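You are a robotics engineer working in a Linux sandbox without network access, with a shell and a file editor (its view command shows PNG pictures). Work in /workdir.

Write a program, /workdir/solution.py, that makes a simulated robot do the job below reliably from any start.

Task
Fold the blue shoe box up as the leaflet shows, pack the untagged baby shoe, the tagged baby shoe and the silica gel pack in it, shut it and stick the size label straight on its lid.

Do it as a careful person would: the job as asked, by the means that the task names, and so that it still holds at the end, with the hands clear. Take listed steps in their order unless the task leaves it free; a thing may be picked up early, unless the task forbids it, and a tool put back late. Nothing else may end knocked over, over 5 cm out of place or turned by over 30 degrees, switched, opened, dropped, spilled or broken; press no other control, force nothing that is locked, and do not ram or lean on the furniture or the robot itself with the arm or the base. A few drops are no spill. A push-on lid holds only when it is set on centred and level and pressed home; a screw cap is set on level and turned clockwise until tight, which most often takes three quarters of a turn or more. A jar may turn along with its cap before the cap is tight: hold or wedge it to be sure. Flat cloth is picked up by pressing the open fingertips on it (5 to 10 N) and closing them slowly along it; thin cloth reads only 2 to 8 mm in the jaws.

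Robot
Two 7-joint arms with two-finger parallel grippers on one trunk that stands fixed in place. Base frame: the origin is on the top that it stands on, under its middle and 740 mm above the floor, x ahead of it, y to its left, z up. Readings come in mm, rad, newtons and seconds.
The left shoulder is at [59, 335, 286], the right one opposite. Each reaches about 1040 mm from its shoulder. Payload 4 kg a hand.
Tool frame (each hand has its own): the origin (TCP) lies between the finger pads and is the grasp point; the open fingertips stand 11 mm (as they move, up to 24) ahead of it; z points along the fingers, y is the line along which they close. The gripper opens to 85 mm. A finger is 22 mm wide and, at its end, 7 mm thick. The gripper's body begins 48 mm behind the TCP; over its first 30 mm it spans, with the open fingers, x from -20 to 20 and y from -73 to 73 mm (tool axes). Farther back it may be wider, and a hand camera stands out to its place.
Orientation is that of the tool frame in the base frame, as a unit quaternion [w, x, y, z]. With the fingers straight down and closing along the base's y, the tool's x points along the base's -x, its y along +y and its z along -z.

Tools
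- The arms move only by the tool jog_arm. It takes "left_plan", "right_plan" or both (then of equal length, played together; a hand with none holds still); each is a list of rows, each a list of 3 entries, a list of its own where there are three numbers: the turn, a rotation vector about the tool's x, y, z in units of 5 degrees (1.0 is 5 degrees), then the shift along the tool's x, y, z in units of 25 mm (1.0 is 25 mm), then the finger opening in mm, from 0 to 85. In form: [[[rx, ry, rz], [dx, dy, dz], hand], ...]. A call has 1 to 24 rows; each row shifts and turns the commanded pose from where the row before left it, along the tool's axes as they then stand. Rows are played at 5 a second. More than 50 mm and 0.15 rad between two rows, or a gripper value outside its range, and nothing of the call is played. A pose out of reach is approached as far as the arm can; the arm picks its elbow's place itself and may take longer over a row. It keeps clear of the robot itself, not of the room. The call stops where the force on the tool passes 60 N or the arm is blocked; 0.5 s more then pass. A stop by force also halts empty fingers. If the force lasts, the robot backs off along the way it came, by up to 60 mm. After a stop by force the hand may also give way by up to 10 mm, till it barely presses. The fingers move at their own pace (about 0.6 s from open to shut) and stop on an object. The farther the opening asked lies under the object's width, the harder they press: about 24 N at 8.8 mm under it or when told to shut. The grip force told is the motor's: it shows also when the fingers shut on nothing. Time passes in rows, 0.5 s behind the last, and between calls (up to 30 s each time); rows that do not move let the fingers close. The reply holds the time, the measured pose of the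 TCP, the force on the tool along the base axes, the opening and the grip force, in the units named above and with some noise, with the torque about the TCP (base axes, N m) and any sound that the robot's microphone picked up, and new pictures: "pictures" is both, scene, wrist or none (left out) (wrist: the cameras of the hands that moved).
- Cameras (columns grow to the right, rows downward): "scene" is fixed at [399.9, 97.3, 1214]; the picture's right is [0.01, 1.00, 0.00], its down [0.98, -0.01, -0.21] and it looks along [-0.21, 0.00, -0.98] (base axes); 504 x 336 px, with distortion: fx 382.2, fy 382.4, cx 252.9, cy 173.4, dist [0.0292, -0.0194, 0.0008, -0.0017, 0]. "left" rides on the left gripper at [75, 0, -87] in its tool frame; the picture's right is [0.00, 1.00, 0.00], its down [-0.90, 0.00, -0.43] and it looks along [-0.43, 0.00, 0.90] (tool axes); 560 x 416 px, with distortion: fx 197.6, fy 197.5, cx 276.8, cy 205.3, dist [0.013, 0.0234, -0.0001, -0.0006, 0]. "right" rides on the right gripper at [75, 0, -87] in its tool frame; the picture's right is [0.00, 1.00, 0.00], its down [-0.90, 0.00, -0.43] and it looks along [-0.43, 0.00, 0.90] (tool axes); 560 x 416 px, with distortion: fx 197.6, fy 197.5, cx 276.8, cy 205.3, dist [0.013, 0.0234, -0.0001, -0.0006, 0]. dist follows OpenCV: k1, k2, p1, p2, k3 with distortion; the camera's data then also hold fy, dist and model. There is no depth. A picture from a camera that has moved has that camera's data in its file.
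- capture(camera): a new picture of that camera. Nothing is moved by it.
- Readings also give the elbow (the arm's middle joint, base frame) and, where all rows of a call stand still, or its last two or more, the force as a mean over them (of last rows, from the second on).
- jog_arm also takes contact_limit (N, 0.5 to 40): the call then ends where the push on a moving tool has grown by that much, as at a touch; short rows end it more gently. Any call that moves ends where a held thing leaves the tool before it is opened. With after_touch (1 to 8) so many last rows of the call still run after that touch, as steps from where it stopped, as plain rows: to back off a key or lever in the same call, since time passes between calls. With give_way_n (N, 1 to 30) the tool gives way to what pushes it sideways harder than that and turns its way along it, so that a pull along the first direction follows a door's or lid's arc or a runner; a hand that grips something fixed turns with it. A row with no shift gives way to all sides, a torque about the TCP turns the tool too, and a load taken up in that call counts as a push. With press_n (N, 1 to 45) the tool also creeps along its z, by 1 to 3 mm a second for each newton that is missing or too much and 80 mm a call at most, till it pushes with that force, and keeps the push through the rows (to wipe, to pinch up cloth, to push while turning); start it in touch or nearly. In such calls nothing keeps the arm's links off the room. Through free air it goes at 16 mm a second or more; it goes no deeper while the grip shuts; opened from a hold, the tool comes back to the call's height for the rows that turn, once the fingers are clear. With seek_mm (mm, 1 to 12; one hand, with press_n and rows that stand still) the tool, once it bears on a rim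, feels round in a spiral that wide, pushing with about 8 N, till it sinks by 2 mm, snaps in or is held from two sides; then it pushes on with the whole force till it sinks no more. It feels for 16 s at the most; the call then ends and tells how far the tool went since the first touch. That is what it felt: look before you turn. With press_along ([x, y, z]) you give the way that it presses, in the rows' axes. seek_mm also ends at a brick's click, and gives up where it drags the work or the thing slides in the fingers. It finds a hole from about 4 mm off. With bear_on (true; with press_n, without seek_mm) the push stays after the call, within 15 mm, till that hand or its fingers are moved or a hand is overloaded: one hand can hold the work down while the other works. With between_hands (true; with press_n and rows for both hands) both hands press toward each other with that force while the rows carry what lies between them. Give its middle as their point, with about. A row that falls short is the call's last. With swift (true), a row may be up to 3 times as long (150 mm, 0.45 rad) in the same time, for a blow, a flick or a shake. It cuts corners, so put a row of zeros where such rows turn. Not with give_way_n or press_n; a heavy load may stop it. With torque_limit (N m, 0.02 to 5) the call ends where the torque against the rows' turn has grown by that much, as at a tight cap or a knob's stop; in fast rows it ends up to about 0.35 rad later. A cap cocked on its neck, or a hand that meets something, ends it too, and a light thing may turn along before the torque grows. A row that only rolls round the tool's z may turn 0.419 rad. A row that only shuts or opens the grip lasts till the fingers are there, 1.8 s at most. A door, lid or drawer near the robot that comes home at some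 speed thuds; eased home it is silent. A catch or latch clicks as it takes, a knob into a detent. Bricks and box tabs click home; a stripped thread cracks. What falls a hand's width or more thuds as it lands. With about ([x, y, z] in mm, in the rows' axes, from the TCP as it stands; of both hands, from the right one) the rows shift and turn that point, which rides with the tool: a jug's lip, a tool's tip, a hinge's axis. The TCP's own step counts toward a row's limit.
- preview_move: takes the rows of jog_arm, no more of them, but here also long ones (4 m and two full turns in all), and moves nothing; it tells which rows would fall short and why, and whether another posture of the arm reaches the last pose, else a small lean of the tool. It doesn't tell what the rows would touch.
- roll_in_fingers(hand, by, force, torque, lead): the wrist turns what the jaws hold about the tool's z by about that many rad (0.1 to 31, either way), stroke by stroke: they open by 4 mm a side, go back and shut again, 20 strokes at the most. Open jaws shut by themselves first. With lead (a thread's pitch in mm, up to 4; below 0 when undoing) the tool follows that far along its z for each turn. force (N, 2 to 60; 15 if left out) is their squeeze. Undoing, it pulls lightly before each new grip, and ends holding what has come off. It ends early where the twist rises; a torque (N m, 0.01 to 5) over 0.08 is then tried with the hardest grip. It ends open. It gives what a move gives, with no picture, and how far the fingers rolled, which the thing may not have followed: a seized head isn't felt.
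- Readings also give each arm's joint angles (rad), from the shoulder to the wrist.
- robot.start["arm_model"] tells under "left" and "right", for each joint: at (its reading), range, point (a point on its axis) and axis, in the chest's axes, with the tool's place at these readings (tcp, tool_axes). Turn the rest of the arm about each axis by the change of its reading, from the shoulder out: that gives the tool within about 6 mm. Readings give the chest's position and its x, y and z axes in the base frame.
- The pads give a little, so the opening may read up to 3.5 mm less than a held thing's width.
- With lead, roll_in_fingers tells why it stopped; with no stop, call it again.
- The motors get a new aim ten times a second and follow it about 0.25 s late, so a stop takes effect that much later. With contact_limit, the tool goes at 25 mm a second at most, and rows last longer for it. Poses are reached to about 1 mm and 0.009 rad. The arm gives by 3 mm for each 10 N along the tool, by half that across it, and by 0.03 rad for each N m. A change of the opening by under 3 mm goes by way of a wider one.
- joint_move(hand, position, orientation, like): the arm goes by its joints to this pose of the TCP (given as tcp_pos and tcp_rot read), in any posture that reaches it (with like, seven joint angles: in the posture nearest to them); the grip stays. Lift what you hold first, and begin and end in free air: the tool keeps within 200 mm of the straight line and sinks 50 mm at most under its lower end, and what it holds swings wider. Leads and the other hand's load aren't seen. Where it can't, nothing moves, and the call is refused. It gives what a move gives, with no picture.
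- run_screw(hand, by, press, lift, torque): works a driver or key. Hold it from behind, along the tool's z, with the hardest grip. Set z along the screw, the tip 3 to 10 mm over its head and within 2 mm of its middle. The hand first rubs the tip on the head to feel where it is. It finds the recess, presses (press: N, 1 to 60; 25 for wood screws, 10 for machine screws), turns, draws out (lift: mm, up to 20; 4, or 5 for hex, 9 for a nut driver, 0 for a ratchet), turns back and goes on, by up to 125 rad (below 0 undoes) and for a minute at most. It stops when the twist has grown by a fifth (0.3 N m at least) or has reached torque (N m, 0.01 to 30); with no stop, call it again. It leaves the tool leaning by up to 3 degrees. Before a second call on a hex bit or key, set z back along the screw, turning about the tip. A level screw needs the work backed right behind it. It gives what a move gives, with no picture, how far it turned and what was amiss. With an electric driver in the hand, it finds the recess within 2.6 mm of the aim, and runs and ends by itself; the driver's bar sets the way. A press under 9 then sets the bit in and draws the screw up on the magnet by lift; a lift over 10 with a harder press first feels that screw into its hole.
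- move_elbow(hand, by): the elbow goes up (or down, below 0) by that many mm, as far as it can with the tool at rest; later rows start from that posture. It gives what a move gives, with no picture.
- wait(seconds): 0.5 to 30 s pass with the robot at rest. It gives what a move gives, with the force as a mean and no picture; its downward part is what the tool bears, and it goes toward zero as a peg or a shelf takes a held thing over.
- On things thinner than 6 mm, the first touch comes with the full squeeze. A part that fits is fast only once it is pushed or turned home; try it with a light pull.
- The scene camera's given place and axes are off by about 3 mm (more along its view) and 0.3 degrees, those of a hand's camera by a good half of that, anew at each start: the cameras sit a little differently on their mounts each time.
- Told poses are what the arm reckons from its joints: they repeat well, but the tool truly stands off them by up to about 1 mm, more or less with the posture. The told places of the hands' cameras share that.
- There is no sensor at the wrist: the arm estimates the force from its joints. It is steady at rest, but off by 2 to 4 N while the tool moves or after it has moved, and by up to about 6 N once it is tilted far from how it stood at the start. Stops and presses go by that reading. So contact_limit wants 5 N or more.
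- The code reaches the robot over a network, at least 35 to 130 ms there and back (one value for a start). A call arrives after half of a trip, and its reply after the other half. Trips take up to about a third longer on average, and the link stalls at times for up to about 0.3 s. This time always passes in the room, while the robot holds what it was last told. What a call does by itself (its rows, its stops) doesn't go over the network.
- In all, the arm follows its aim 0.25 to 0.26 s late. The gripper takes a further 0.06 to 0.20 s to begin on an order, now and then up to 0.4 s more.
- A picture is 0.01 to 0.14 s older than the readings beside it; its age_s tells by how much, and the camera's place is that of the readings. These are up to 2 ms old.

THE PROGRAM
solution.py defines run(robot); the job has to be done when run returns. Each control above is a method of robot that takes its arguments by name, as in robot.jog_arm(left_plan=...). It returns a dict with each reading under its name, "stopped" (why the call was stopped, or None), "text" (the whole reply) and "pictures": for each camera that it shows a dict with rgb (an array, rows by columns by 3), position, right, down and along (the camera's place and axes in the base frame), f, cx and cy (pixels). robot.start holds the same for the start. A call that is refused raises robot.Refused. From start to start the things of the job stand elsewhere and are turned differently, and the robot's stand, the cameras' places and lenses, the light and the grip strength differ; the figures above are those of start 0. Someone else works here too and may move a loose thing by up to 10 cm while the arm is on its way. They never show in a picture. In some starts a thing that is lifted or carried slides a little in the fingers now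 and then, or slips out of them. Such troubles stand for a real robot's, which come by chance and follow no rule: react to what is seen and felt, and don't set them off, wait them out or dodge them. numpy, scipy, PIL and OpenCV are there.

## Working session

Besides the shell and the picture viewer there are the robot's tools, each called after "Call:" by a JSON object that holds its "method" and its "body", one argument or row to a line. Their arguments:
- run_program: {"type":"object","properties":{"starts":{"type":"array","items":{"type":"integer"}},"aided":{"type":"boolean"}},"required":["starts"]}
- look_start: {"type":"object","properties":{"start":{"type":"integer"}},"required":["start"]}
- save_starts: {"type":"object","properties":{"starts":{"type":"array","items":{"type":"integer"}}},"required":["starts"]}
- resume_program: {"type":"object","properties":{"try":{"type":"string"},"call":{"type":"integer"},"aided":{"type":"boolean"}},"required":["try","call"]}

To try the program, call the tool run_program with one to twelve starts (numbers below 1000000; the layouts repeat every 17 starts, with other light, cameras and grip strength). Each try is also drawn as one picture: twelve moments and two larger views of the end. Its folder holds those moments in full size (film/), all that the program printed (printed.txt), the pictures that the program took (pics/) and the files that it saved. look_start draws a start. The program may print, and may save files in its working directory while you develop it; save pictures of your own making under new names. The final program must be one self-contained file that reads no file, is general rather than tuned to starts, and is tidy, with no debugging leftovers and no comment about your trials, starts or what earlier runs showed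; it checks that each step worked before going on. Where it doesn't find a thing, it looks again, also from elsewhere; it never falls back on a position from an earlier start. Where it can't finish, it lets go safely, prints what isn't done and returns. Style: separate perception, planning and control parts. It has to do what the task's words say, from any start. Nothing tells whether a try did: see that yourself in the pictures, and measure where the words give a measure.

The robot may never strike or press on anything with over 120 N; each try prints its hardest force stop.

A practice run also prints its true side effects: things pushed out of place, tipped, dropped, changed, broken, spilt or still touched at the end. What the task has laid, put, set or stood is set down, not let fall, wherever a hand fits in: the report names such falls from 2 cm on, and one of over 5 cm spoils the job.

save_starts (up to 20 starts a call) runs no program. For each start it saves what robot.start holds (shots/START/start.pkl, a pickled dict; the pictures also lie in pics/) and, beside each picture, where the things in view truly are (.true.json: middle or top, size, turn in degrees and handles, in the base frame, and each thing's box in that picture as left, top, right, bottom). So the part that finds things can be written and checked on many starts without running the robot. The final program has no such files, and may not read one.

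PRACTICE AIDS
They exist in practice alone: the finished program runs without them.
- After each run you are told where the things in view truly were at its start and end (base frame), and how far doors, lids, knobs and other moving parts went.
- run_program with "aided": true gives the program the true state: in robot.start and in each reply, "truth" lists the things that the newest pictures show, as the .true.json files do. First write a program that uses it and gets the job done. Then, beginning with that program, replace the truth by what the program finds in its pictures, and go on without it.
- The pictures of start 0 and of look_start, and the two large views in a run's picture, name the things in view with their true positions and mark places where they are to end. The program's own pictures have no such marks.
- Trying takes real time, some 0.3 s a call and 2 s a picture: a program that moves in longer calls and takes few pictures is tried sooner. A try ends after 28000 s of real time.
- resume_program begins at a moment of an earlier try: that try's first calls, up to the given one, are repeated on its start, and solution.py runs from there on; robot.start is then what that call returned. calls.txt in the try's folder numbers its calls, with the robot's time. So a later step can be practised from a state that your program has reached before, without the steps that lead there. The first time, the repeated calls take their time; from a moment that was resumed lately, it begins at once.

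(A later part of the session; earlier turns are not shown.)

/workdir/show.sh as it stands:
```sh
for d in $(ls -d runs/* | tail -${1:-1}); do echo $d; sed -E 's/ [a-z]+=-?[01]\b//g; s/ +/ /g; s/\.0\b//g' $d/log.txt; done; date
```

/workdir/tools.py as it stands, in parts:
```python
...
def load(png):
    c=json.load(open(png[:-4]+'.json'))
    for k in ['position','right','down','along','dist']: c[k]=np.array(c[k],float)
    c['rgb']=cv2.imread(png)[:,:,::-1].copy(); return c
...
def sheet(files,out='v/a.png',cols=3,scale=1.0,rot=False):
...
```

```bash
cd /workdir && cat geo.py && cat tools.py && ls runs | tail -20
```

```text
import numpy as np, math, cv2
from scipy.spatial.transform import Rotation as Rot
exec(open('src/ylib.py').read())
def _mir(p,k): return [(k*u,v) for u,v in p]
PAN={'floor':(None,None,None,[(108,-66.5),(108,66.5),(-108,66.5),(-108,-66.5)]),
 'fw':('floor',(0,-66.5),(0,-1),[(105,-66.5),(105,-141),(-105,-141),(-105,-66.5)]),
 'bw':('floor',(0,66.5),(0,1),[(105,66.5),(105,142),(-105,142),(-105,66.5)]),
 'l':('bw',(0,142),(0,1),[(97,142),(97,271),(-97,271),(-97,142)]),
 'tf':('l',(0,271),(0,1),[(93,271),(93,341),(-93,341),(-93,271)])}
for k,c in((1,'r'),(-1,'l')):
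    ear=[(105,69),(168,69),(168,123),(143,137),(105,139)]
    PAN[c+'fe']=('fw',(105*k,0),(k,0),[(k*u,-v) for u,v in ear]); PAN[c+'be']=('bw',(105*k,0),(k,0),_mir(ear,k))
    PAN[c+'lw']=('l',(97*k,0),(k,0),_mir([(97,144),(130,160),(145,175),(164,200),(164,243),(97,267)],k))
    PAN[c+'ow']=('floor',(108*k,0),(k,0),_mir([(108,-67.5),(183,-67.5),(183,67.5),(108,67.5)],k))
    PAN[c+'wt']=(c+'ow',(183*k,0),(k,0),_mir([(183,-65),(190,-65),(190,65),(183,65)],k))
    PAN[c+'iw']=(c+'wt',(190*k,0),(k,0),_mir([(190,-63.5),(264,-61),(264,61),(190,63.5)],k))
def frames(a):
    T={'floor':(np.eye(3),V(0,0,0))}
    for n,(par,H,d,_) in PAN.items():
        if par is None: continue
        R=Rot.from_rotvec(math.radians(a.get(n,0))*V(d[1],-d[0],0)).as_matrix(); H=V(*H,1.5); R0,t0=T[par]
        T[n]=(R0@R,R0@(H-R@H)+t0)
    return T
def boxpts(x,y,h,st=4):
    g=np.stack(np.meshgrid(*[np.linspace(a,b,max(2,int(abs(b-a)/st)+1)) for a,b in(x,y,h)]),-1).reshape(-1,3); return g*[1,1,-1]
def seg(a,b,hx,st=3):
    n=int(np.hypot(a[0]-b[0],a[1]-b[1])/st)+2
    return np.array([(x,a[0]+(b[0]-a[0])*t,-(a[1]+(b[1]-a[1])*t)) for t in np.linspace(0,1,n) for x in np.linspace(-hx,hx,7)])
FIX={'palm':boxpts((-20,20),(-30,30),(48,100),5),'cam':boxpts((65,100),(-22,22),(83,112),5),'block':boxpts((-56,-30),(-20,20),(83,120),5),'white':boxpts((38,82),(-46,46),(140,170),7),
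 'body':np.array([(r*cos(a),r*sin(a),-h) for h in range(95,330,8) for a in range(0,360,12) for r in [38 if h<150 else 46]])}
def hand(w):
    t=-ahead(w); y=w/2; K=np.interp(w,[0,85],[62,73]); out=dict(FIX)
    pad=np.vstack([seg((y,t),(y,t+37),11),seg((y,t),(y+7,t),11),seg((y+7,t),(y+13,t+15),11),seg((y+13,t+15),(y+13,t+33),11)])
    kn=np.vstack([seg((y+13,t+33),(y+31,t+45),14),seg((y+31,t+45),(K,60),14),seg((K,60),(38,100),18),seg((y+3,t+43),(13,57),18)])
    for s,c in((1,'+'),(-1,'-')): out['pad'+c]=pad*[1,s,1]; out['kn'+c]=kn*[1,s,1]
    return out
def pdist(P,poly):
    q=np.array(poly,float); d=np.full(len(P),1e9); ins=np.ones(len(P),bool); a_=q; b_=np.roll(q,-1,0); sg=np.sign(np.sum(a_[:,0]*b_[:,1]-a_[:,1]*b_[:,0]))
    for a,b in zip(a_,b_):
        e=b-a; r=P[:,:2]-a; t=np.clip(r@e/(e@e),0,1); d=np.minimum(d,np.linalg.norm(r-t[:,None]*e,axis=1)); ins&=sg*(e[0]*r[:,1]-e[1]*r[:,0])>=0
    return np.hypot(np.where(ins,0,d),P[:,2]-1.5)-1.5
def pose(k,w):
    w=w if k['w'] is None else k['w']; return k['p']-k['R']@V(0,k['side']*w/2,ahead(w) if k['tip'] else 0),k['R'],w
def clear(k,a,w=0,lim=6):
    p,R,w=pose(k,w); T=frames(a); out=[]
    for hn,pts in hand(w).items():
        P=p+pts@R.T
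        if P[:,2].min()<lim+3: out.append('%s/table %.0f'%(hn,P[:,2].min()))
        for n,(R0,t0) in T.items():
            d=pdist((P-t0)@R0,PAN[n][3]).min()
            if d<lim: out.append('%s/%s %.0f'%(hn,n,d))
    return ', '.join(out)
def draw(items,a,name='a',sc=1.5):
    "items: list of (waypoint,w); three views"
    ims=[]
    for ax,(i,j,xr,yr) in enumerate([(0,2,(-300,300),(-10,330)),(1,2,(-220,220),(-10,330)),(0,1,(-300,300),(-170,170))]):
        im=np.full((int((yr[1]-yr[0])*sc),int((xr[1]-xr[0])*sc),3),255,np.uint8); px=lambda P:np.stack([(P[:,i]-xr[0])*sc,(yr[1]-P[:,j])*sc],1).astype(int)
        for m,(k,w) in enumerate(items):
            p,R,w=pose(k,w)
            for hn,pts in hand(w).items():
                for q in px(p+pts@R.T): cv2.circle(im,tuple(map(int,q)),0,(0,0,220) if 'pad' in hn else [(60,60,60),(0,140,0),(160,0,160)][m%3],-1)
        for n,(R0,t0) in frames(a).items(): cv2.polylines(im,[px(np.array([(u,v,1.5) for u,v in PAN[n][3]])@R0.T+t0)],True,(255,100,0),2)
        ims.append(im)
    top=np.hstack(ims[:2]); bot=np.full((ims[2].shape[0],top.shape[1],3),255,np.uint8); bot[:,:ims[2].shape[1]]=ims[2]
    cv2.imwrite('v/%s.png'%name,np.vstack([top,bot]))
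class Dummy:
    wp=X.wp
x=Dummy(); wp=x.wp
import json,cv2,numpy as np,glob,pickle
def load(png):
    c=json.load(open(png[:-4]+'.json'))
    for k in ['position','right','down','along','dist']: c[k]=np.array(c[k],float)
    c['rgb']=cv2.imread(png)[:,:,::-1].copy(); return c
def project(c,P):
    d=np.asarray(P,float)-c['position']
    z=d@c['along']; x=d@c['right']/z; y=d@c['down']/z
    k1,k2,p1,p2,k3=c['dist']; r2=x*x+y*y; f=1+k1*r2+k2*r2*r2+k3*r2**3
    xd=x*f+2*p1*x*y+p2*(r2+2*x*x); yd=y*f+p1*(r2+2*y*y)+2*p2*x*y
    u=c['f']*xd+c['cx']; v=c['fy']*yd+c['cy']
    bad=(z<=1)|(r2>5)
    return np.stack([np.where(bad,-1e4,u),np.where(bad,-1e4,v)],-1)
def rectify(c,o,ex,ey,xr,yr,s=2):
    xs=np.arange(xr[0],xr[1],1/s); ys=np.arange(yr[1],yr[0],-1/s)
    X,Y=np.meshgrid(xs,ys)
    P=np.array(o,float)+X[...,None]*np.array(ex)+Y[...,None]*np.array(ey)
    uv=project(c,P).astype(np.float32)
    return cv2.remap(c['rgb'],uv[...,0],uv[...,1],cv2.INTER_CUBIC)
def grid(im,xr,yr,s,step=20):
    im=im.copy(); ov=im.copy()
    for x in range(int(np.ceil(xr[0]/step))*step,int(xr[1]),step):
        px=int((x-xr[0])*s); cv2.line(ov,(px,0),(px,im.shape[0]),(255,0,0),1); cv2.putText(im,str(x),(px-10,10),0,0.35,(255,255,0),1)
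    for y in range(int(np.ceil(yr[0]/step))*step,int(yr[1]),step):
        py=int((yr[1]-y)*s); cv2.line(ov,(0,py),(im.shape[1],py),(255,0,0),1); cv2.putText(im,str(y),(0,py+4),0,0.35,(255,255,0),1)
    return cv2.addWeighted(im,0.75,ov,0.25,0)
def save(n,im): cv2.imwrite('v/'+n+'.png',im[:,:,::-1])
def sheet(files,out='v/a.png',cols=3,scale=1.0,rot=False):
    ims=[]
    for f in files:
        im=cv2.imread(f)
        if rot and 'scene' not in f: im=cv2.rotate(im,cv2.ROTATE_180)
        im=cv2.resize(im,(int(560*scale),int(416*scale)),interpolation=cv2.INTER_AREA if scale<1 else cv2.INTER_CUBIC)
        cv2.putText(im,f.split('/')[-1][:-4],(5,15),0,0.5,(0,0,255),2); ims.append(im)
    while len(ims)%cols: ims.append(ims[0]*0)
    cv2.imwrite(out,np.vstack([np.hstack(ims[i:i+cols]) for i in range(0,len(ims),cols)]))
020_start16
021_start16
022_start16
023_start16
024_start16
025_start16
026_start16
027_start16
028_start16
029_start16
030_start15
031_start16
033_start16
033_start33
034_start16
035_start16
036_start16
037_start16
038_start16
039_start16
```

```bash
cd /workdir && cat src/y6.py; ls src; cat lay.py; cat top.py; ls start0/pics shots/16 shots/16/pics
```

```text
def front(x,A,Bh,s,top=168):
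    wp=x.wp; RA=lean(90+90*s,15)@down(180); e=Edge(x,(45*s,-66.5),-90,74.5,90-90*s)
    x.go({A:[wp((-15*s,40,150),RA,0),wp((-15*s,40,15),RA)],Bh:e.above()},quiet=1)
    x.go({A:[wp((-15*s,40,-7),RA,step=6)]},quiet=1)
    e.stage1(Bh)
    e=Edge(x,(80*s,-66.5),-90,74.5,90-90*s)
    over=lambda t,**k:e.P(60*cos(t)+1.5*sin(t),1.5+60*sin(t)-1.5*cos(t),0,**k)
    x.go({Bh:[e.P(83,45,20)]+e.ramp()+[e.P(-10,58,0,step=15)]+[over(t) for t in (110,120,130,138,146,154,160,top)]},pic='scene')
    x.wait(4); x.cap('scene')
    x.go({Bh:[over(t) for t in (155,140,125,110,95)]+[e.C(0,64,40,n=2)]},pic='scene')
    x.go({Bh:[e.C(0,64,0,n=3)]})
    x.go({A:[wp((-15*s,40,60),RA),wp((-150*s,105,130),RA)]},quiet=1)
def back(x,A,Bh,s):
    wp=x.wp; k=-s; RB=down(90-90*s); e=Edge(x,(105*k,97),90-90*k,63,90); RP=lean(-90,15)@down(-90)
    x.go({Bh:[wp((80*s,-66.5,64),RB,25,tip=False,n=2),wp((80*s,-66.5,95),RB,25),wp((50*s,28,95),RP,0),wp((50*s,28,12),RP),wp((50*s,28,-7),RP,step=6)],A:e.above()},pic='scene')
    e.stage1(A)
    at=lambda *a,**kw:earpose(x,k,*a,**kw)
    x.go({A:e.ramp()+[e.C(0,56,20,n=2),at(0,90),at(0,90,w=0,n=3)]})
    x.go({A:[at(t,90) for t in (3,7,12,18,25,33,41,48)]})
    x.go({A:[at(t,e) for t,e in ((55,85),(62,78),(68,71),(74,64),(79,58),(85,55),(91,55))]},pic='scene'); need(x,'back wall',75)
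    x.go({A:[at(91,55,dz=-10,step=4)]})
    x.go({Bh:[wp((50*s,28,10),RP,step=6),wp((60*s,20,100),RP),wp((170*s,-60,130),RP)]},pic='scene')
def front_ear(x,A,k):
    wp=x.wp; R0=down(-90); out=90-90*k
    c=lambda f,r=42,o=15:(k*(105+r*cos(f)+o*sin(f)),-67.5+r*sin(f)-o*cos(f))
    Rf=lambda f:lean(90,22*min(1,max(0,(f-60)/90)))@lean(out,25-10*min(1,max(0,(f-90)/60)))@R0
    x.go({A:[wp((*c(0,42,32),110),Rf(0),0),wp((*c(0,42,32),14),Rf(0))]+[wp((*c(f),14),Rf(f)) for f in range(0,166,15)]+[wp((*c(170),14),Rf(170),n=4)]},pic='scene')
    x.go({A:[wp((*c(135),50),Rf(170)),wp((*c(120),95),Rf(120)),wp((k*200,0,110),lean(out,12)@R0)]},pic='scene')
def roll(x,A,k,fold):
    e=Edge(x,(0,-5),90-90*k,0,-90)
    I=lambda u,z,l,w,**kw:x.wp((k*u,-5,z),lean(e.az,l)@e.R0,w,-e.side,**kw)
    if fold:
        x.go({A:[I(235,80,15,0),I(175,80,15,0,step=20),I(135,88,10,0,step=15),I(118,90,5,0,step=8)]},pic='scene')
        x.go({A:[I(108,90,0,0,step=4)]},pic='both')
        x.go({A:[I(104,84,0,0,step=3)]},pic='both')
        x.go({A:[I(101,77,0,0,step=3)]},pic='both')
        x.go({A:[I(100,70,0,0,step=3)]},pic='both')
        x.go({A:[I(95,76,0,0,step=5),I(80,78,0,0,step=8),I(66,74,-8,0,n=3)]},pic='both')
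    else:
        x.go({A:[I(235,95,15,0),I(175,95,15,0,step=20),I(135,105,15,0,step=15),I(105,110,12,0,step=15)]},pic='scene')
        x.go({A:[I(84,104,8,0,step=12),I(70,92,0,0,step=12),I(66,82,-8,0,n=3)]},pic='scene')
    x.go({A:[I(66,78,-8,w) for w in range(6,73,6)]+[I(66,78,0,72),I(66,76,8,72)]},pic='scene')
    x.go({A:[I(*p) for p in[(66,72,8,66),(66,66,8,60),(67,60,6,54),(69,54,4,48),(72,48,2,42),(76,43,0,36)]]},pic='both')
    x.go({A:[I(*p) for p in[(80,39,0,30),(85,36,0,25),(90,34,0,20),(95,33,0,15)]]},pic='both')
    for z,w in ((50,0),(36,13),(30,13),(24,12),(18,11),(13,11)):
        x.go({A:[e.C(104.5,z,w,n=4)]},pic='scene')
    x.go({A:[e.C(104.5,30,11,n=2),e.C(104.5,34,30,n=3),e.C(104.5,60,50,n=3),e.C(104.5,130,50)]},pic='both')
m.py
x0.py
x1.py
x2.py
x3.py
x4.py
x5.py
xlib.py
y1.py
y1b.py
y2.py
y3.py
y4.py
y5.py
y6.py
y7.py
ylib.py
import json,pickle,numpy as np
for s in range(17):
    T={}
    for c in ['scene','left','right']:
        for t in json.load(open(f'shots/{s}/pics/000_{c}.true.json'))['things']: T[t['name']]=t
    d=pickle.load(open(f'shots/{s}/start.pkl','rb'))
    print('==',s,'L',d['left_tcp_pos'],d['left_tcp_rot'],'R',d['right_tcp_pos'],d['right_tcp_rot'],'chest',d['chest position'], 'bases',d['arm_model']['left']['point'][0],d['arm_model']['right']['point'][0])
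    for n,t in T.items():
        if 'moves' not in t: print('   ',n,t.get('centre',t.get('top')),t['size'],t['yaw'])
import json,sys,numpy as np,cv2
from tools import *
def things(s):
    T={}
    for c in ['scene','left','right']:
        for t in json.load(open(f'shots/{s}/pics/000_{c}.true.json'))['things']: T[t['name']]=t
    return T
BL=np.array([(105,-141),(168,-139),(168,-69),(108,-67),(264,-61),(264,61),(108,67),(168,69),(168,139),(100,142),(164,200),(164,243),(97,271),(93,341)],float)
BL=np.vstack([BL,BL[::-1]*[-1,1]])
def top(s,sc=0.28):
    xr=(-850,850); yr=(-850,350)   # horizontal: y, vertical: -x
    im=None
    for cn in ['left','right','scene']:
        c=load(f'shots/{s}/pics/000_{cn}.png')
        r=rectify(c,(0,0,0),(0,1,0),(-1,0,0),xr,yr,sc)
        if cn!='scene': continue
        im=r
    im=im.copy()
    P=lambda p:(int((p[1]-xr[0])*sc),int((yr[1]+p[0])*sc))
    for n,t in things(s).items():
        if 'moves' in t or 'inside' in n: continue
        c=np.array(t.get('centre',t.get('top'))[:2]); a=np.radians(t['yaw']); R=np.array([[np.cos(a),-np.sin(a)],[np.sin(a),np.cos(a)]])
        q=BL if n=='blue shoe box' else np.array([(1,1),(1,-1),(-1,-1),(-1,1)])*np.array(t['size'][:2])/2
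        cv2.polylines(im,[np.array([P(c+R@k) for k in q])],True,(255,0,0),1)
    for p in [(60,330),(60,-330),(0,0)]: cv2.circle(im,P(p),int(48*sc),(0,255,0),1)
    cv2.putText(im,str(s),(5,20),0,0.7,(255,255,0),2)
    return im
if __name__=='__main__':
    for k,ss in enumerate([range(0,9),range(9,18)]):
        ims=[top(s%17) for s in ss]
        save('top%d'%k,np.vstack([np.hstack(ims[i:i+3]) for i in range(0,9,3)]))
shots/16:
pics
start.pkl

shots/16/pics:
000_left.json
000_left.png
000_left.true.json
000_right.json
000_right.png
000_right.true.json
000_scene.json
000_scene.png
000_scene.true.json

start0/pics:
000_left.json
000_left.png
000_right.json
000_right.png
000_scene.json
000_scene.png
```

View /workdir/v/top0.png

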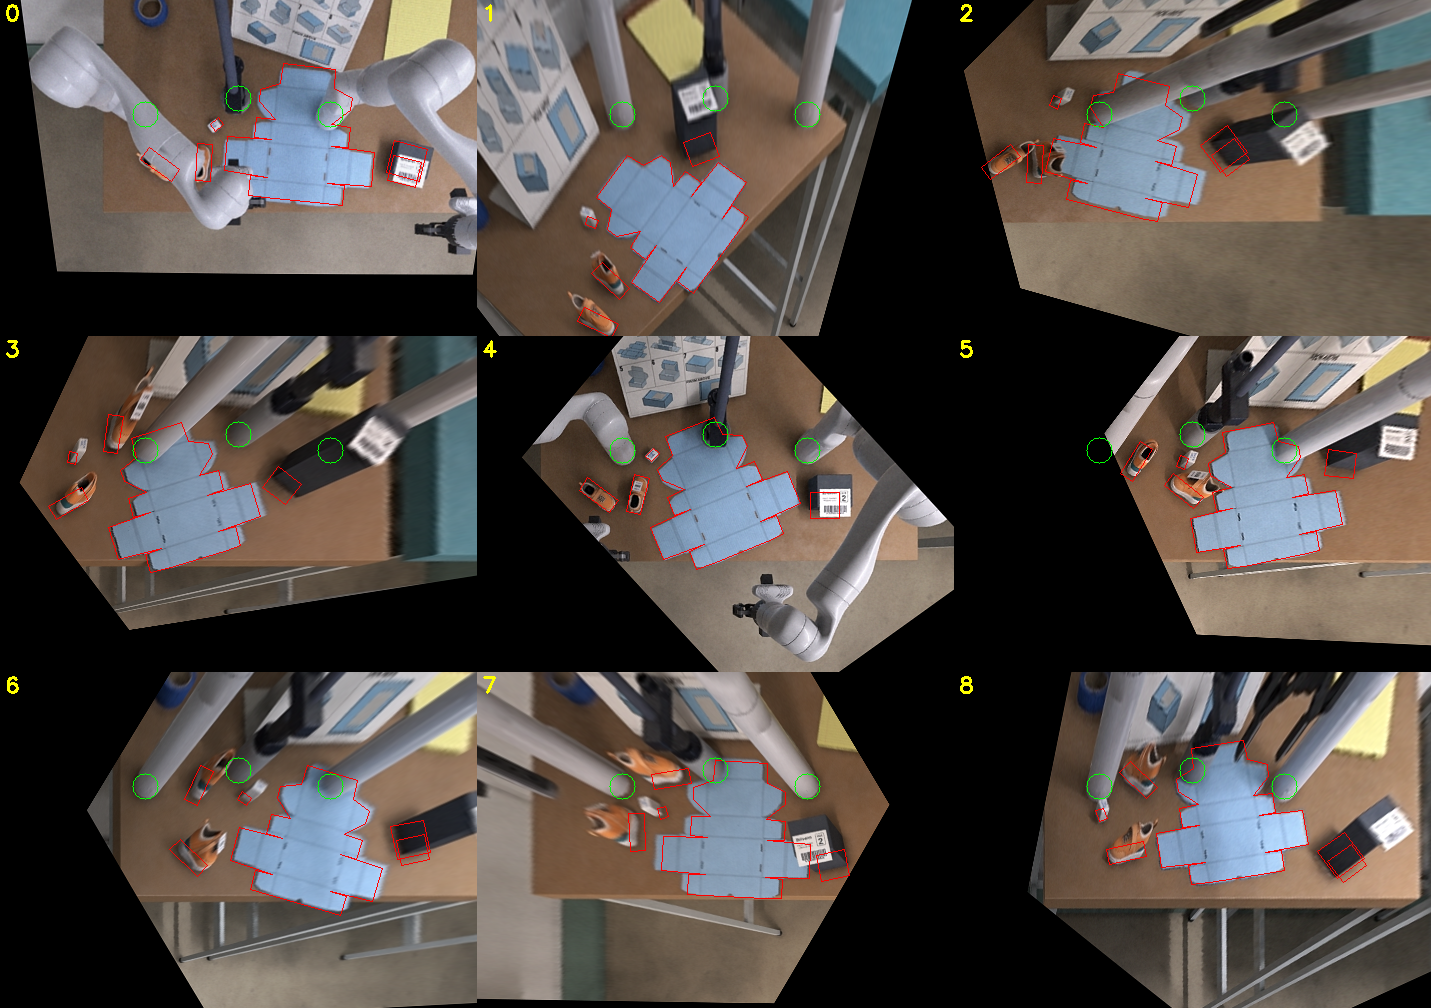

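View /workdir/v/top1.png

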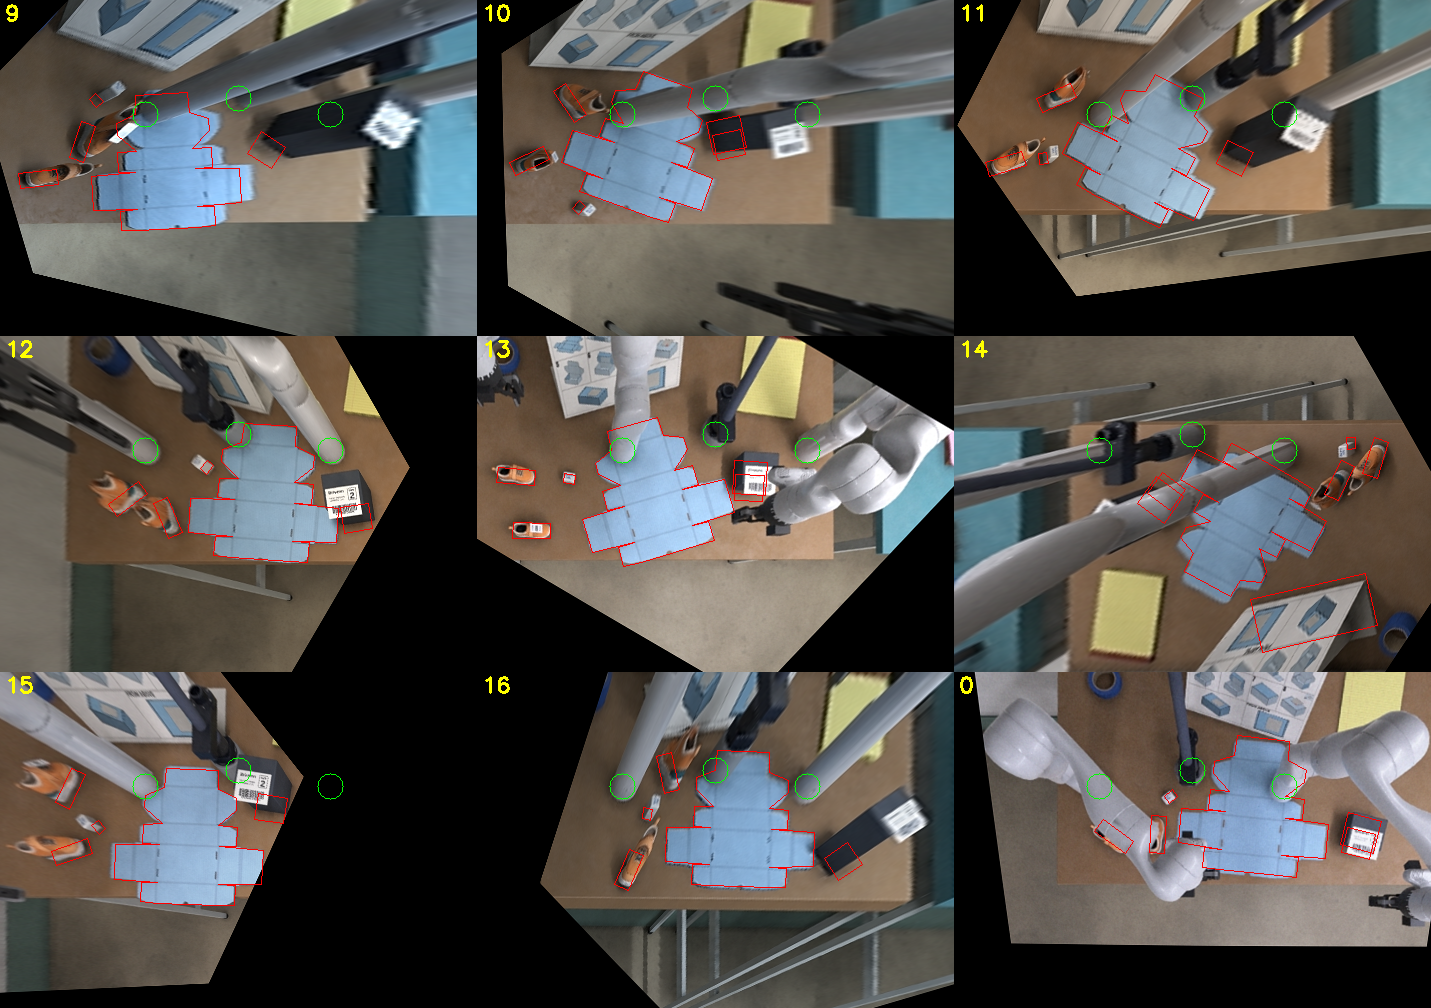

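```bash
cd /workdir && ls v pics | head -60; cat shots/16/pics/000_scene.true.json | python -c "
import json,sys
for t in json.load(sys.stdin)['things']: print({k:v for k,v in t.items() if k not in ('box',)})" | cut -c1-420
```

```text
pics:

v:
a.png
b.png
c.png
top0.png
top1.png
{'name': 'blue shoe box', 'centre': [276.0, 90.0, 2.0], 'size': [216.0, 133.0, 3.0], 'yaw': 88.0, 'tilt': 0, 'foot_top_z': [0.0, 3.0]}
{'name': 'untagged baby shoe', 'centre': [356.0, -306.0, 31.0], 'size': [54.0, 135.0, 62.0], 'yaw': -113.0, 'tilt': 0, 'foot_top_z': [0.0, 62.0]}
{'name': 'blue shoe box inside', 'top': [272.0, 90.0, 3.0], 'size': [172.0, 106.0], 'yaw': 88.0}
{'name': 'tagged baby shoe', 'centre': [11.0, -168.0, 31.0], 'size': [54.0, 135.0, 62.0], 'yaw': 103.0, 'tilt': 0, 'foot_top_z': [0.0, 62.0]}
{'name': 'silica gel pack', 'centre': [157.0, -242.0, 13.0], 'size': [40.0, 30.0, 25.0], 'yaw': 171.0, 'tilt': 0, 'foot_top_z': [0.0, 25.0]}
{'name': 'size label', 'centre': [327.0, 458.0, 75.0], 'size': [102.0, 92.0, 0.0], 'yaw': 124.0, 'tilt': 0, 'foot_top_z': [74.0, 76.0]}
{'name': 'shoe strap', 'centre': [363.0, -309.0, 46.0], 'handles': [[370.0, -286.0, 33.0]], 'moves': 'turns', 'axis': [0.92, -0.4, 0.0], 'pivot': [351.0, -329.0, 30.0], 'now': -0.0, 'shut_open': [0.0, 110.0]}
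{'name': 'blue shoe box front wall', 'centre': [380.0, 87.0, 2.0], 'moves': 'turns', 'axis': [-0.03, -1.0, 0.0], 'pivot': [342.0, 88.0, 2.0], 'now': 0.0, 'shut_open': [90.0, 0.0]}
{'name': 'blue shoe box right front ear', 'centre': [382.0, 222.0, 2.0], 'handles': [[379.0, 247.0, 2.0]], 'moves': 'turns', 'axis': [1.0, -0.03, 0.0], 'pivot': [383.0, 192.0, 2.0], 'now': -0.0, 'shut_open': [90.0, 0.0]}
{'name': 'blue shoe box left front ear', 'centre': [375.0, -48.0, 2.0], 'handles': [[370.0, -72.0, 2.0]], 'moves': 'turns', 'axis': [-1.0, 0.03, 0.0], 'pivot': [378.0, -18.0, 2.0], 'now': -0.0, 'shut_open': [90.0, 0.0]}
{'name': 'blue shoe box right outer wall', 'centre': [280.0, 236.0, 2.0], 'moves': 'turns', 'axis': [1.0, -0.03, 0.0], 'pivot': [279.0, 198.0, 2.0], 'now': -0.0, 'shut_open': [90.0, 0.0]}
{'name': 'blue shoe box left inner wall', 'centre': [270.0, -137.0, 2.0], 'handles': [[269.0, -166.0, 2.0]], 'moves': 'turns', 'axis': [-1.0, 0.03, 0.0], 'pivot': [271.0, -100.0, 2.0], 'now': 0.0, 'shut_open': [90.0, 0.0]}
{'name': 'blue shoe box right wall top', 'centre': [281.0, 277.0, 2.0], 'moves': 'turns', 'axis': [1.0, -0.03, 0.0], 'pivot': [281.0, 273.0, 2.0], 'now': 0.0, 'shut_open': [90.0, 0.0]}
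{'name': 'blue shoe box left wall top', 'centre': [271.0, -97.0, 2.0], 'moves': 'turns', 'axis': [-1.0, 0.03, 0.0], 'pivot': [271.0, -93.0, 2.0], 'now': 0.0, 'shut_open': [90.0, 0.0]}
{'name': 'blue shoe box right inner wall', 'centre': [282.0, 317.0, 2.0], 'handles': [[283.0, 346.0, 2.0]], 'moves': 'turns', 'axis': [1.0, -0.03, 0.0], 'pivot': [281.0, 280.0, 2.0], 'now': 0.0, 'shut_open': [90.0, 0.0]}
{'name': 'blue shoe box left outer wall', 'centre': [272.0, -56.0, 2.0], 'moves': 'turns', 'axis': [-1.0, 0.03, 0.0], 'pivot': [273.0, -18.0, 2.0], 'now': -0.0, 'shut_open': [90.0, 0.0]}
```

```bash
cd /workdir && python - <<'E'
import json,glob
N={}
for f in glob.glob('shots/*/pics/*.true.json'):
    for t in json.load(open(f))['things']:
        if 'moves' in t: N[t['name']]=t['shut_open']
print(N)
E
ls runs/00*/pics | head -80; ls runs
```

```text
{'blue shoe box right front ear': [90.0, 0.0], 'blue shoe box right outer wall': [90.0, 0.0], 'blue shoe box front wall': [90.0, 0.0], 'blue shoe box right wall top': [90.0, 0.0], 'shoe strap': [0.0, 110.0], 'blue shoe box right inner wall': [90.0, 0.0], 'blue shoe box right back ear': [90.0, 0.0], 'blue shoe box back wall': [90.0, 0.0], 'blue shoe box left front ear': [90.0, 0.0], 'baby shoe tag': [-10.0, 30.0], 'blue shoe box left inner wall': [90.0, 0.0], 'blue shoe box left wall top': [90.0, 0.0], 'blue shoe box left outer wall': [90.0, 0.0], 'blue shoe box left back ear': [90.0, 0.0], 'blue shoe box right lid wing': [90.0, 0.0], 'blue shoe box lid': [90.0, 0.0], 'blue shoe box tuck flap': [90.0, 0.0], 'blue shoe box left lid wing': [90.0, 0.0]}
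runs/002_start14/pics:
000_left.json
000_left.png
000_right.json
000_right.png
000_scene.json
000_scene.png

runs/003_start14/pics:
000_left.json
000_left.png
000_right.json
000_right.png
000_scene.json
000_scene.png
001_left.json
001_left.png
002_left.json
002_left.png
004_right.json
004_right.png
004_scene.json
004_scene.png
005_right.json
005_right.png
006_right.json
006_right.png
008_scene.json
008_scene.png

runs/004_start14/pics:
000_left.json
000_left.png
000_right.json
000_right.png
000_scene.json
000_scene.png
001_left.json
001_left.png
002_left.json
002_left.png
003_left.json
003_left.png
004_left.json
004_left.png

runs/005_start12/pics:
000_left.json
000_left.png
000_right.json
000_right.png
000_scene.json
000_scene.png
001_scene.json
001_scene.png
003_right.json
003_right.png
003_scene.json
003_scene.png
005_right.json
005_right.png
008_right.json
008_right.png
010_right.json
010_right.png

runs/006_start12/pics:
000_left.json
000_left.png
000_right.json
000_right.png
000_scene.json
000_scene.png
001_scene.json
001_scene.png
006_left.json
006_left.png
006_scene.json
006_scene.png
007_left.json
002_start14
003_start14
004_start14
005_start12
006_start12
007_start12
008_start12
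009_start12
009_start7
010_start10
010_start4
011_start16
012_start16
013_start16
014_start16
015_start16
016_start16
017_start16
018_start16
019_start16
020_start16
021_start16
022_start16
023_start16
024_start16
025_start16
026_start16
027_start16
028_start16
029_start16
030_start15
031_start16
033_start16
033_start33
034_start16
035_start16
036_start16
037_start16
038_start16
039_start16
```

```bash
cd /workdir && python - <<'E'
from tools import *
sheet(['runs/004_start14/pics/00%d_left.png'%i for i in (1,2,3,4)],cols=2,scale=1.3,rot=True)
E
```

```text
(no output)
```

View /workdir/v/a.png

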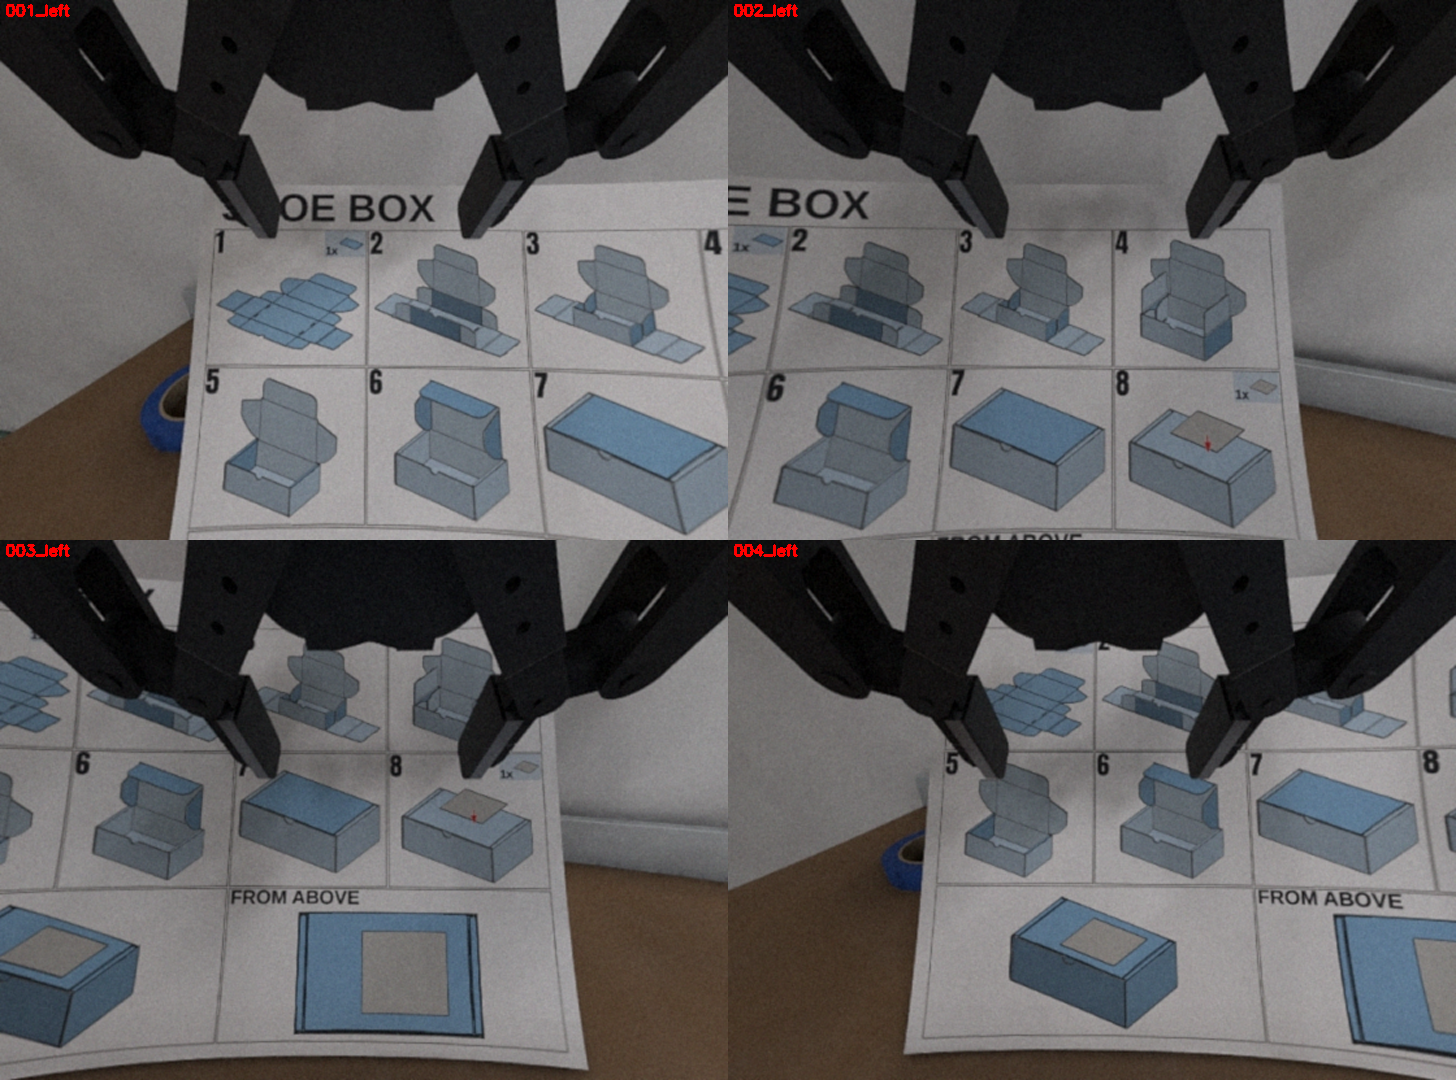

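```bash
cd /workdir && ls runs/037_start16 runs/036_start16 && tail -25 runs/037_start16/solution.py 2>/dev/null | cut -c1-260; cat runs/037_start16/log.txt | cut -c1-200 | head -40; tail -14 runs/034_start16/solution.py | cut -c1-260
```

```text
runs/036_start16:
calls.txt
film
film.png
log.txt
pics
printed.txt
solution.py
state.json

runs/037_start16:
calls.txt
film
film.png
log.txt
pics
printed.txt
solution.py
state.json
            x.go({A:[e.C(104.5,z,ww,n=3)]},pic='scene' if z==9 else None); heard+=x.st['text'].count('click')
        if heard: return
    raise RuntimeError('no click')
def roll(x,A,k):
    e=Edge(x,(0,-5),90-90*k,0,-90)
    I=lambda u,z,l,w,**kw:x.wp((k*u,-5,z),lean(e.az,l)@e.R0,w,-e.side,**kw)
    x.go({A:[I(235,95,15,0),I(175,95,15,0,step=20),I(135,105,15,0,step=15),I(105,110,12,0,step=15)]})
    x.go({A:[I(84,104,8,0,step=12),I(70,92,0,0,step=12),I(66,82,-8,0,n=3)]},pic='scene')
    x.go({A:[I(66,82,-8,w) for w in range(6,73,6)]+[I(66,80,0,72),I(66,78,8,72)]},pic='scene')
    x.go({A:[I(*p) for p in[(66,72,8,66),(66,66,8,60),(67,60,6,54),(69,54,4,48),(72,48,2,42),(76,43,0,36)]]},pic='scene')
    x.go({A:[I(*p) for p in[(80,39,0,30),(85,36,0,25),(90,34,0,20),(95,33,0,15)]]},pic='scene')
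def run(robot):
    x=X(robot); x.restore(*STATE); A='left'; B='right'; wp=x.wp
    try:
        e=Edge(x,(0,-5),0,0,-90)
        x.go({A:[e.C(104.5,40,14,n=2),e.C(104.5,55,14,n=2),e.C(104.5,55,0,n=3),e.C(104.5,50,0,n=2)]})
        at=lambda *a,**kw:earpose(x,-1,*a,**kw)
        x.go({B:[at(88,55,dz=0,step=4),at(88,55,w=20,n=3),at(88,55,w=20,a=80,b=-40),wp((-220,0,110),lean(180,30)@down(-90),0)]},pic='scene')
        back_ear(x,B,-1); front_ear(x,B,-1); raise_side(x,B,-1); roll(x,B,-1); latch(x,B,-1)
        e=Edge(x,(0,-5),180,0,-90)
        x.go({B:[e.C(104.5,34,30,n=3),e.C(104.5,150,30),wp((-200,-60,200),down(-90),85)]},pic='both')
        x.go({B:[wp((-380,-100,130),down(-90),85)]},pic='both')
    except RuntimeError as e: x.p('ABORT',e)

STATE=({'cmd': {'left': [[428.0, 165.5, 30.0], [[1.0, -5.66553889764798e-16, 0.0], [-5.66553889764798e-16, -1.0, 0.0], [0.0, 0.0, -1.0]]], 'right': [[398.81749776858095, -72.54725654118846, 17.446714258189004], [[-0.6495575754302888, 0.5732270290835374, -0.499
49 t127 l err [ 0.9 -0.2  5.1] F [ 4.6  3.  11.6] w 9.6
   ! 51 ['stopped in row 1 (right hand): the held thing left the tool; the commanded pose is now the measured one']
52 t135 r err [ 0.3 -0.2  0.4] F [ 0.1  0.4 -1.1] w 0.0
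   ANG 52 bw=89 fw=84 liw=0 llw=0 rbe=90 rfe=90 riw=102 rlw=0 row=90 rwt=79 box [425.0, 57.0, 4.0] 90.0 5
53 t140 r err [-0.1 -0.4 -0. ] F [ 1.7 -1.5  1.6] w 0.0
   ANG 53 bw=87 fw~=79 l=-1 lbe=172 llw=0 low=-0 rbe=90 rfe=90 riw=102 row=90 rwt=79 box [424.0, 56.0, 4.0] 89.0 5
54 t142 r err [-0.3  0.4 -0.2] F [1.1 0.7 1.3] w 0.0
   ANG 54 bw=87 fw=84 lfe=-12 llw=0 rbe=90 rfe=90 riw=102 rlw=0 row=90 rwt=78 box [425.0, 57.0, 4.0] 90.0 5
   ! 55 ['stops so far: 1, the hardest at 65 N', 'stopped in row 8 (right hand): the force on the tool passed its limit at 65 N (the readings are from after the stop); the commanded pose is now the me
   ANG 56 bw=84 fw~=68 lbe=90 lfe=-1 low=0 lwt=0 rbe=90 rfe=90 riw=102 row=90 rwt=78 box [424.0, 56.0, 13.0] 91.0 23
ABORT stop
        return a[1]>78
    try:
        e=Edge(x,(0,-5),90-90*k,0,-90)
        def do(tag,seq):
            for u,z,w,l in seq:
                x.go({A:[e.C(u,z,w,l,n=3)]},pic='scene')
                if rep((tag,u,z,w,l)): return True
        do('a',[(104.5,50,0,0),(104.5,50,8,0),(104.5,30,8,0),(104.5,24,8,0),(104.5,18,8,0),(104.5,12,8,0)]) or \
        do('b',[(104.5,36,14,0),(104.5,24,14,0),(107.5,24,14,0),(110.5,24,14,0),(114,24,14,0),(114,18,14,0),(118,18,14,0)]) or \
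        do('c',[(104.5,36,14,0),(104.5,22,14,0),(104.5,22,10.5,0),(104.5,22,7,0),(104.5,22,3.5,0),(104.5,22,0,0),(104.5,10,0,0)])
        x.go({A:[e.C(104.5,34,12,n=2),e.C(104.5,36,30,n=3),e.C(104.5,60,50,n=3),e.C(104.5,130,50)]},pic='both')
    except RuntimeError as e: x.p('ABORT',e)

STATE=({'cmd': {'left': [[428.0, 165.5, 57.0], [[1.0, -5.66553889764798e-16, 0.0], [-5.66553889764798e-16, -1.0, 0.0], [0.0, 0.0, -1.0]]], 'right': [[398.81749776858095, -72.54725654118846, 17.446714258189004], [[-0.6495575754302888, 0.5732270290835374, -0.499
```

```bash
cd /workdir && for r in 031_start16 033_start16 029_start16; do echo == $r; sed -n '/^def run/,$p' runs/$r/solution.py | cut -c1-260; done; sed -E 's/ [a-z]+=-?[01]\b//g; s/ +/ /g; s/\.0\b//g' runs/031_start16/log.txt | cut -c1-170 | head -70
```

```text
== 031_start16
def run(robot):
    x=X(robot); x.restore(*STATE); A='left'; B='right'; k=1; wp=x.wp
    try:
        e=Edge(x,(0,-5),90-90*k,0,-90)
        x.go({A:[e.C(104.5,50,6,n=3)]},pic='scene')
        at=lambda *a,**kw:earpose(x,-1,*a,**kw)
        RP=lean(-90,20)@down(-90)
        x.go({B:[at(88,55,dz=0,step=4),at(88,55,w=20,n=3),at(88,55,w=20,dz=90,b=-20)]},pic='scene')
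        x.go({B:[wp((-150,-100,140),RP,0),wp((-20,-110,110),RP),wp((-20,-105,55),RP)]},pic='both')
        x.go({A:[e.C(104.5,50,11,n=3)]},pic='scene')
        x.go({B:[wp((-20,-82,55),RP,step=6)]},pic='both')
        x.go({B:[wp((-20,-77,55),RP,step=3)]},pic='both')
        x.go({A:[e.C(104.5,50,0,n=3)]},pic='scene')
        for z,w in ((36,13),(30,13),(24,12),(18,11),(13,11)):
            x.go({A:[e.C(104.5,z,w,n=4)]},pic='both')
        x.go({A:[e.C(104.5,30,11,n=2),e.C(104.5,34,30,n=3),e.C(104.5,130,30)]},pic='both')
    except RuntimeError as e: x.p('ABORT',e)

STATE=({'cmd': {'left': [[428.0, 165.5, 57.0], [[1.0, -5.66553889764798e-16, 0.0], [-5.66553889764798e-16, -1.0, 0.0], [0.0, 0.0, -1.0]]], 'right': [[398.81749776858095, -72.54725654118846, 17.446714258189004], [[-0.6495575754302888, 0.5732270290835374, -0.499
== 033_start16
def run(robot):
    x=X(robot); A='right'; B='left'; s=1; wp=x.wp
    var={1190:0,915:1,1533:2,1021:3}[int(robot.start['pictures']['scene']['position'][0])]
    try:
        x.frame((276,90),88)
        front(x,A,B,s); drag(x,B,s,(425,60),90); back(x,A,B,s)
        back_ear(x,B,s); front_ear(x,B,s); raise_side(x,B,s); roll(x,B,s,var==1)
    except RuntimeError as e: x.p('ABORT',e)
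== 029_start16
def run(robot):
    x=X(robot); x.restore(*STATE); A='left'; k=1
    try:
        e=Edge(x,(0,-5),90-90*k,0,-90)
        x.go({A:[e.C(104.5,10,7.5,n=4)]},pic='both')
        x.go({A:[e.C(104.5,8,4,n=4)]},pic='both')
        x.go({A:[e.C(104.5,30,4,n=2),e.C(104.5,34,30,n=3),e.C(104.5,130,30)]},pic='both')
    except RuntimeError as e: x.p('ABORT',e)

STATE=({'cmd': {'left': [[428.0, 165.5, 10.0], [[1.0, -5.66553889764798e-16, 0.0], [-5.66553889764798e-16, -1.0, 0.0], [0.0, 0.0, -1.0]]], 'right': [[398.81749776858095, -72.54725654118846, 17.446714258189004], [[-0.6495575754302888, 0.5732270290835374, -0.499
41 t115 l err [ 1.1 -0.9 8.7] F [ 2.9 4.4 22.6] w 9.2
 ANG 41 riw=122 row=90 rwt=57 lbe=56 rfe=90 rbe=90 lfe=-13 box [424, 61, 2] 90 0
42 t118 r err [-0.3 -0.6 0. ] F [0.3 0.7 0.3] w 20
 ANG 42 riw=120 row=90 rwt=59 rfe=90 rbe=90 lbe=50 box [424, 61, 2] 90 0
43 t123 r err [ 0.8 0.1 -0.4] F [0.2 0.6 1.6] w 0
 ANG 43 riw=120 row=90 rwt=60 rfe=90 fw=83 lfe=-13 bw=87 box [425, 61, 2] 90 0
44 t125 l err [ 1.2 -1.1 8.3] F [-0.8 0.9 1. ] w 11.6
 ANG 44 riw=119 row=90 rwt=57 rfe=90 rbe=90 fw=83 lfe=-13 bw=83 box [424, 63, 2] 90 0
45 t127 r err [ 0.1 -0.5 -1. ] F [ 1.7 -2. -0.2] w 0
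 ANG 45 riw=120 row=90 rwt=57 rfe=90 rbe=90 fw=83 lfe=-13 bw=83 box [421, 63, 2] 88 0
46 t128 r err [-0.6 -0.2 -1.2] F [ 0.2 -2.3 -0.5] w 0
 ANG 46 riw=120 row=90 rwt=58 rfe=90 fw=83 rbe=90 lfe=-13 bw=83 box [416, 63, 2] 86 0
47 t129 l err [0.5 1.1 8.6] F [-0.7 4.2 1.4] w 9.6
 ANG 47 riw=121 row=90 rwt=59 rfe=90 fw=83 rbe=90 lfe=-13 bw=83 box [418, 61, 2] 87 0
48 t130 l err [-0.3 -0.7 -0.5] F [0.8 0.4 4.6] w 13.6
 ANG 48 row=90 riw=120 rfe=90 rwt=56 fw=83 lfe=-13 bw=83 lbe=50 box [416, 62, 2] 87 0
49 t132 l err [-0.4 -0.4 3.1] F [ 1.3 3.9 10.2] w 13.6
 ANG 49 row=90 riw=119 rfe=90 rwt=57 fw=83 lfe=-13 bw=83 lbe=50 box [416, 62, 2] 87 0
50 t133 l err [ 0.3 -0.8 8.3] F [ 2.5 3.9 25. ] w 11.6
 ANG 50 row=90 riw=118 rfe=90 fw=83 rwt=61 lfe=-13 bw=83 lbe=50 box [416, 62, 2] 87 1
51 t134 l err [ 0.1 -0.8 13.8] F [ 3.9 6.4 35.8] w 11.6
 ANG 51 row=90 riw=112 rfe=90 fw=83 rwt=66 lfe=-13 bw=83 lbe=50 box [416, 62, 2] 87 1
52 t136 l err [-0.2 -1.1 18.4] F [ 5.2 8.6 44.8] w 11.6
 ANG 52 row=90 riw=109 rfe=90 fw=83 rwt=69 lfe=-13 bw=83 lbe=50 box [416, 62, 2] 87 1
53 t138 l err [-0. 0.4 -0.5] F [-1.4 0.4 0.3] w 30
 ANG 53 riw=106 row=89 rfe=90 rwt=53 fw=84 lfe=-13 bw=82 low=3 lbe=50 box [434, 76, 65] 91 32
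```

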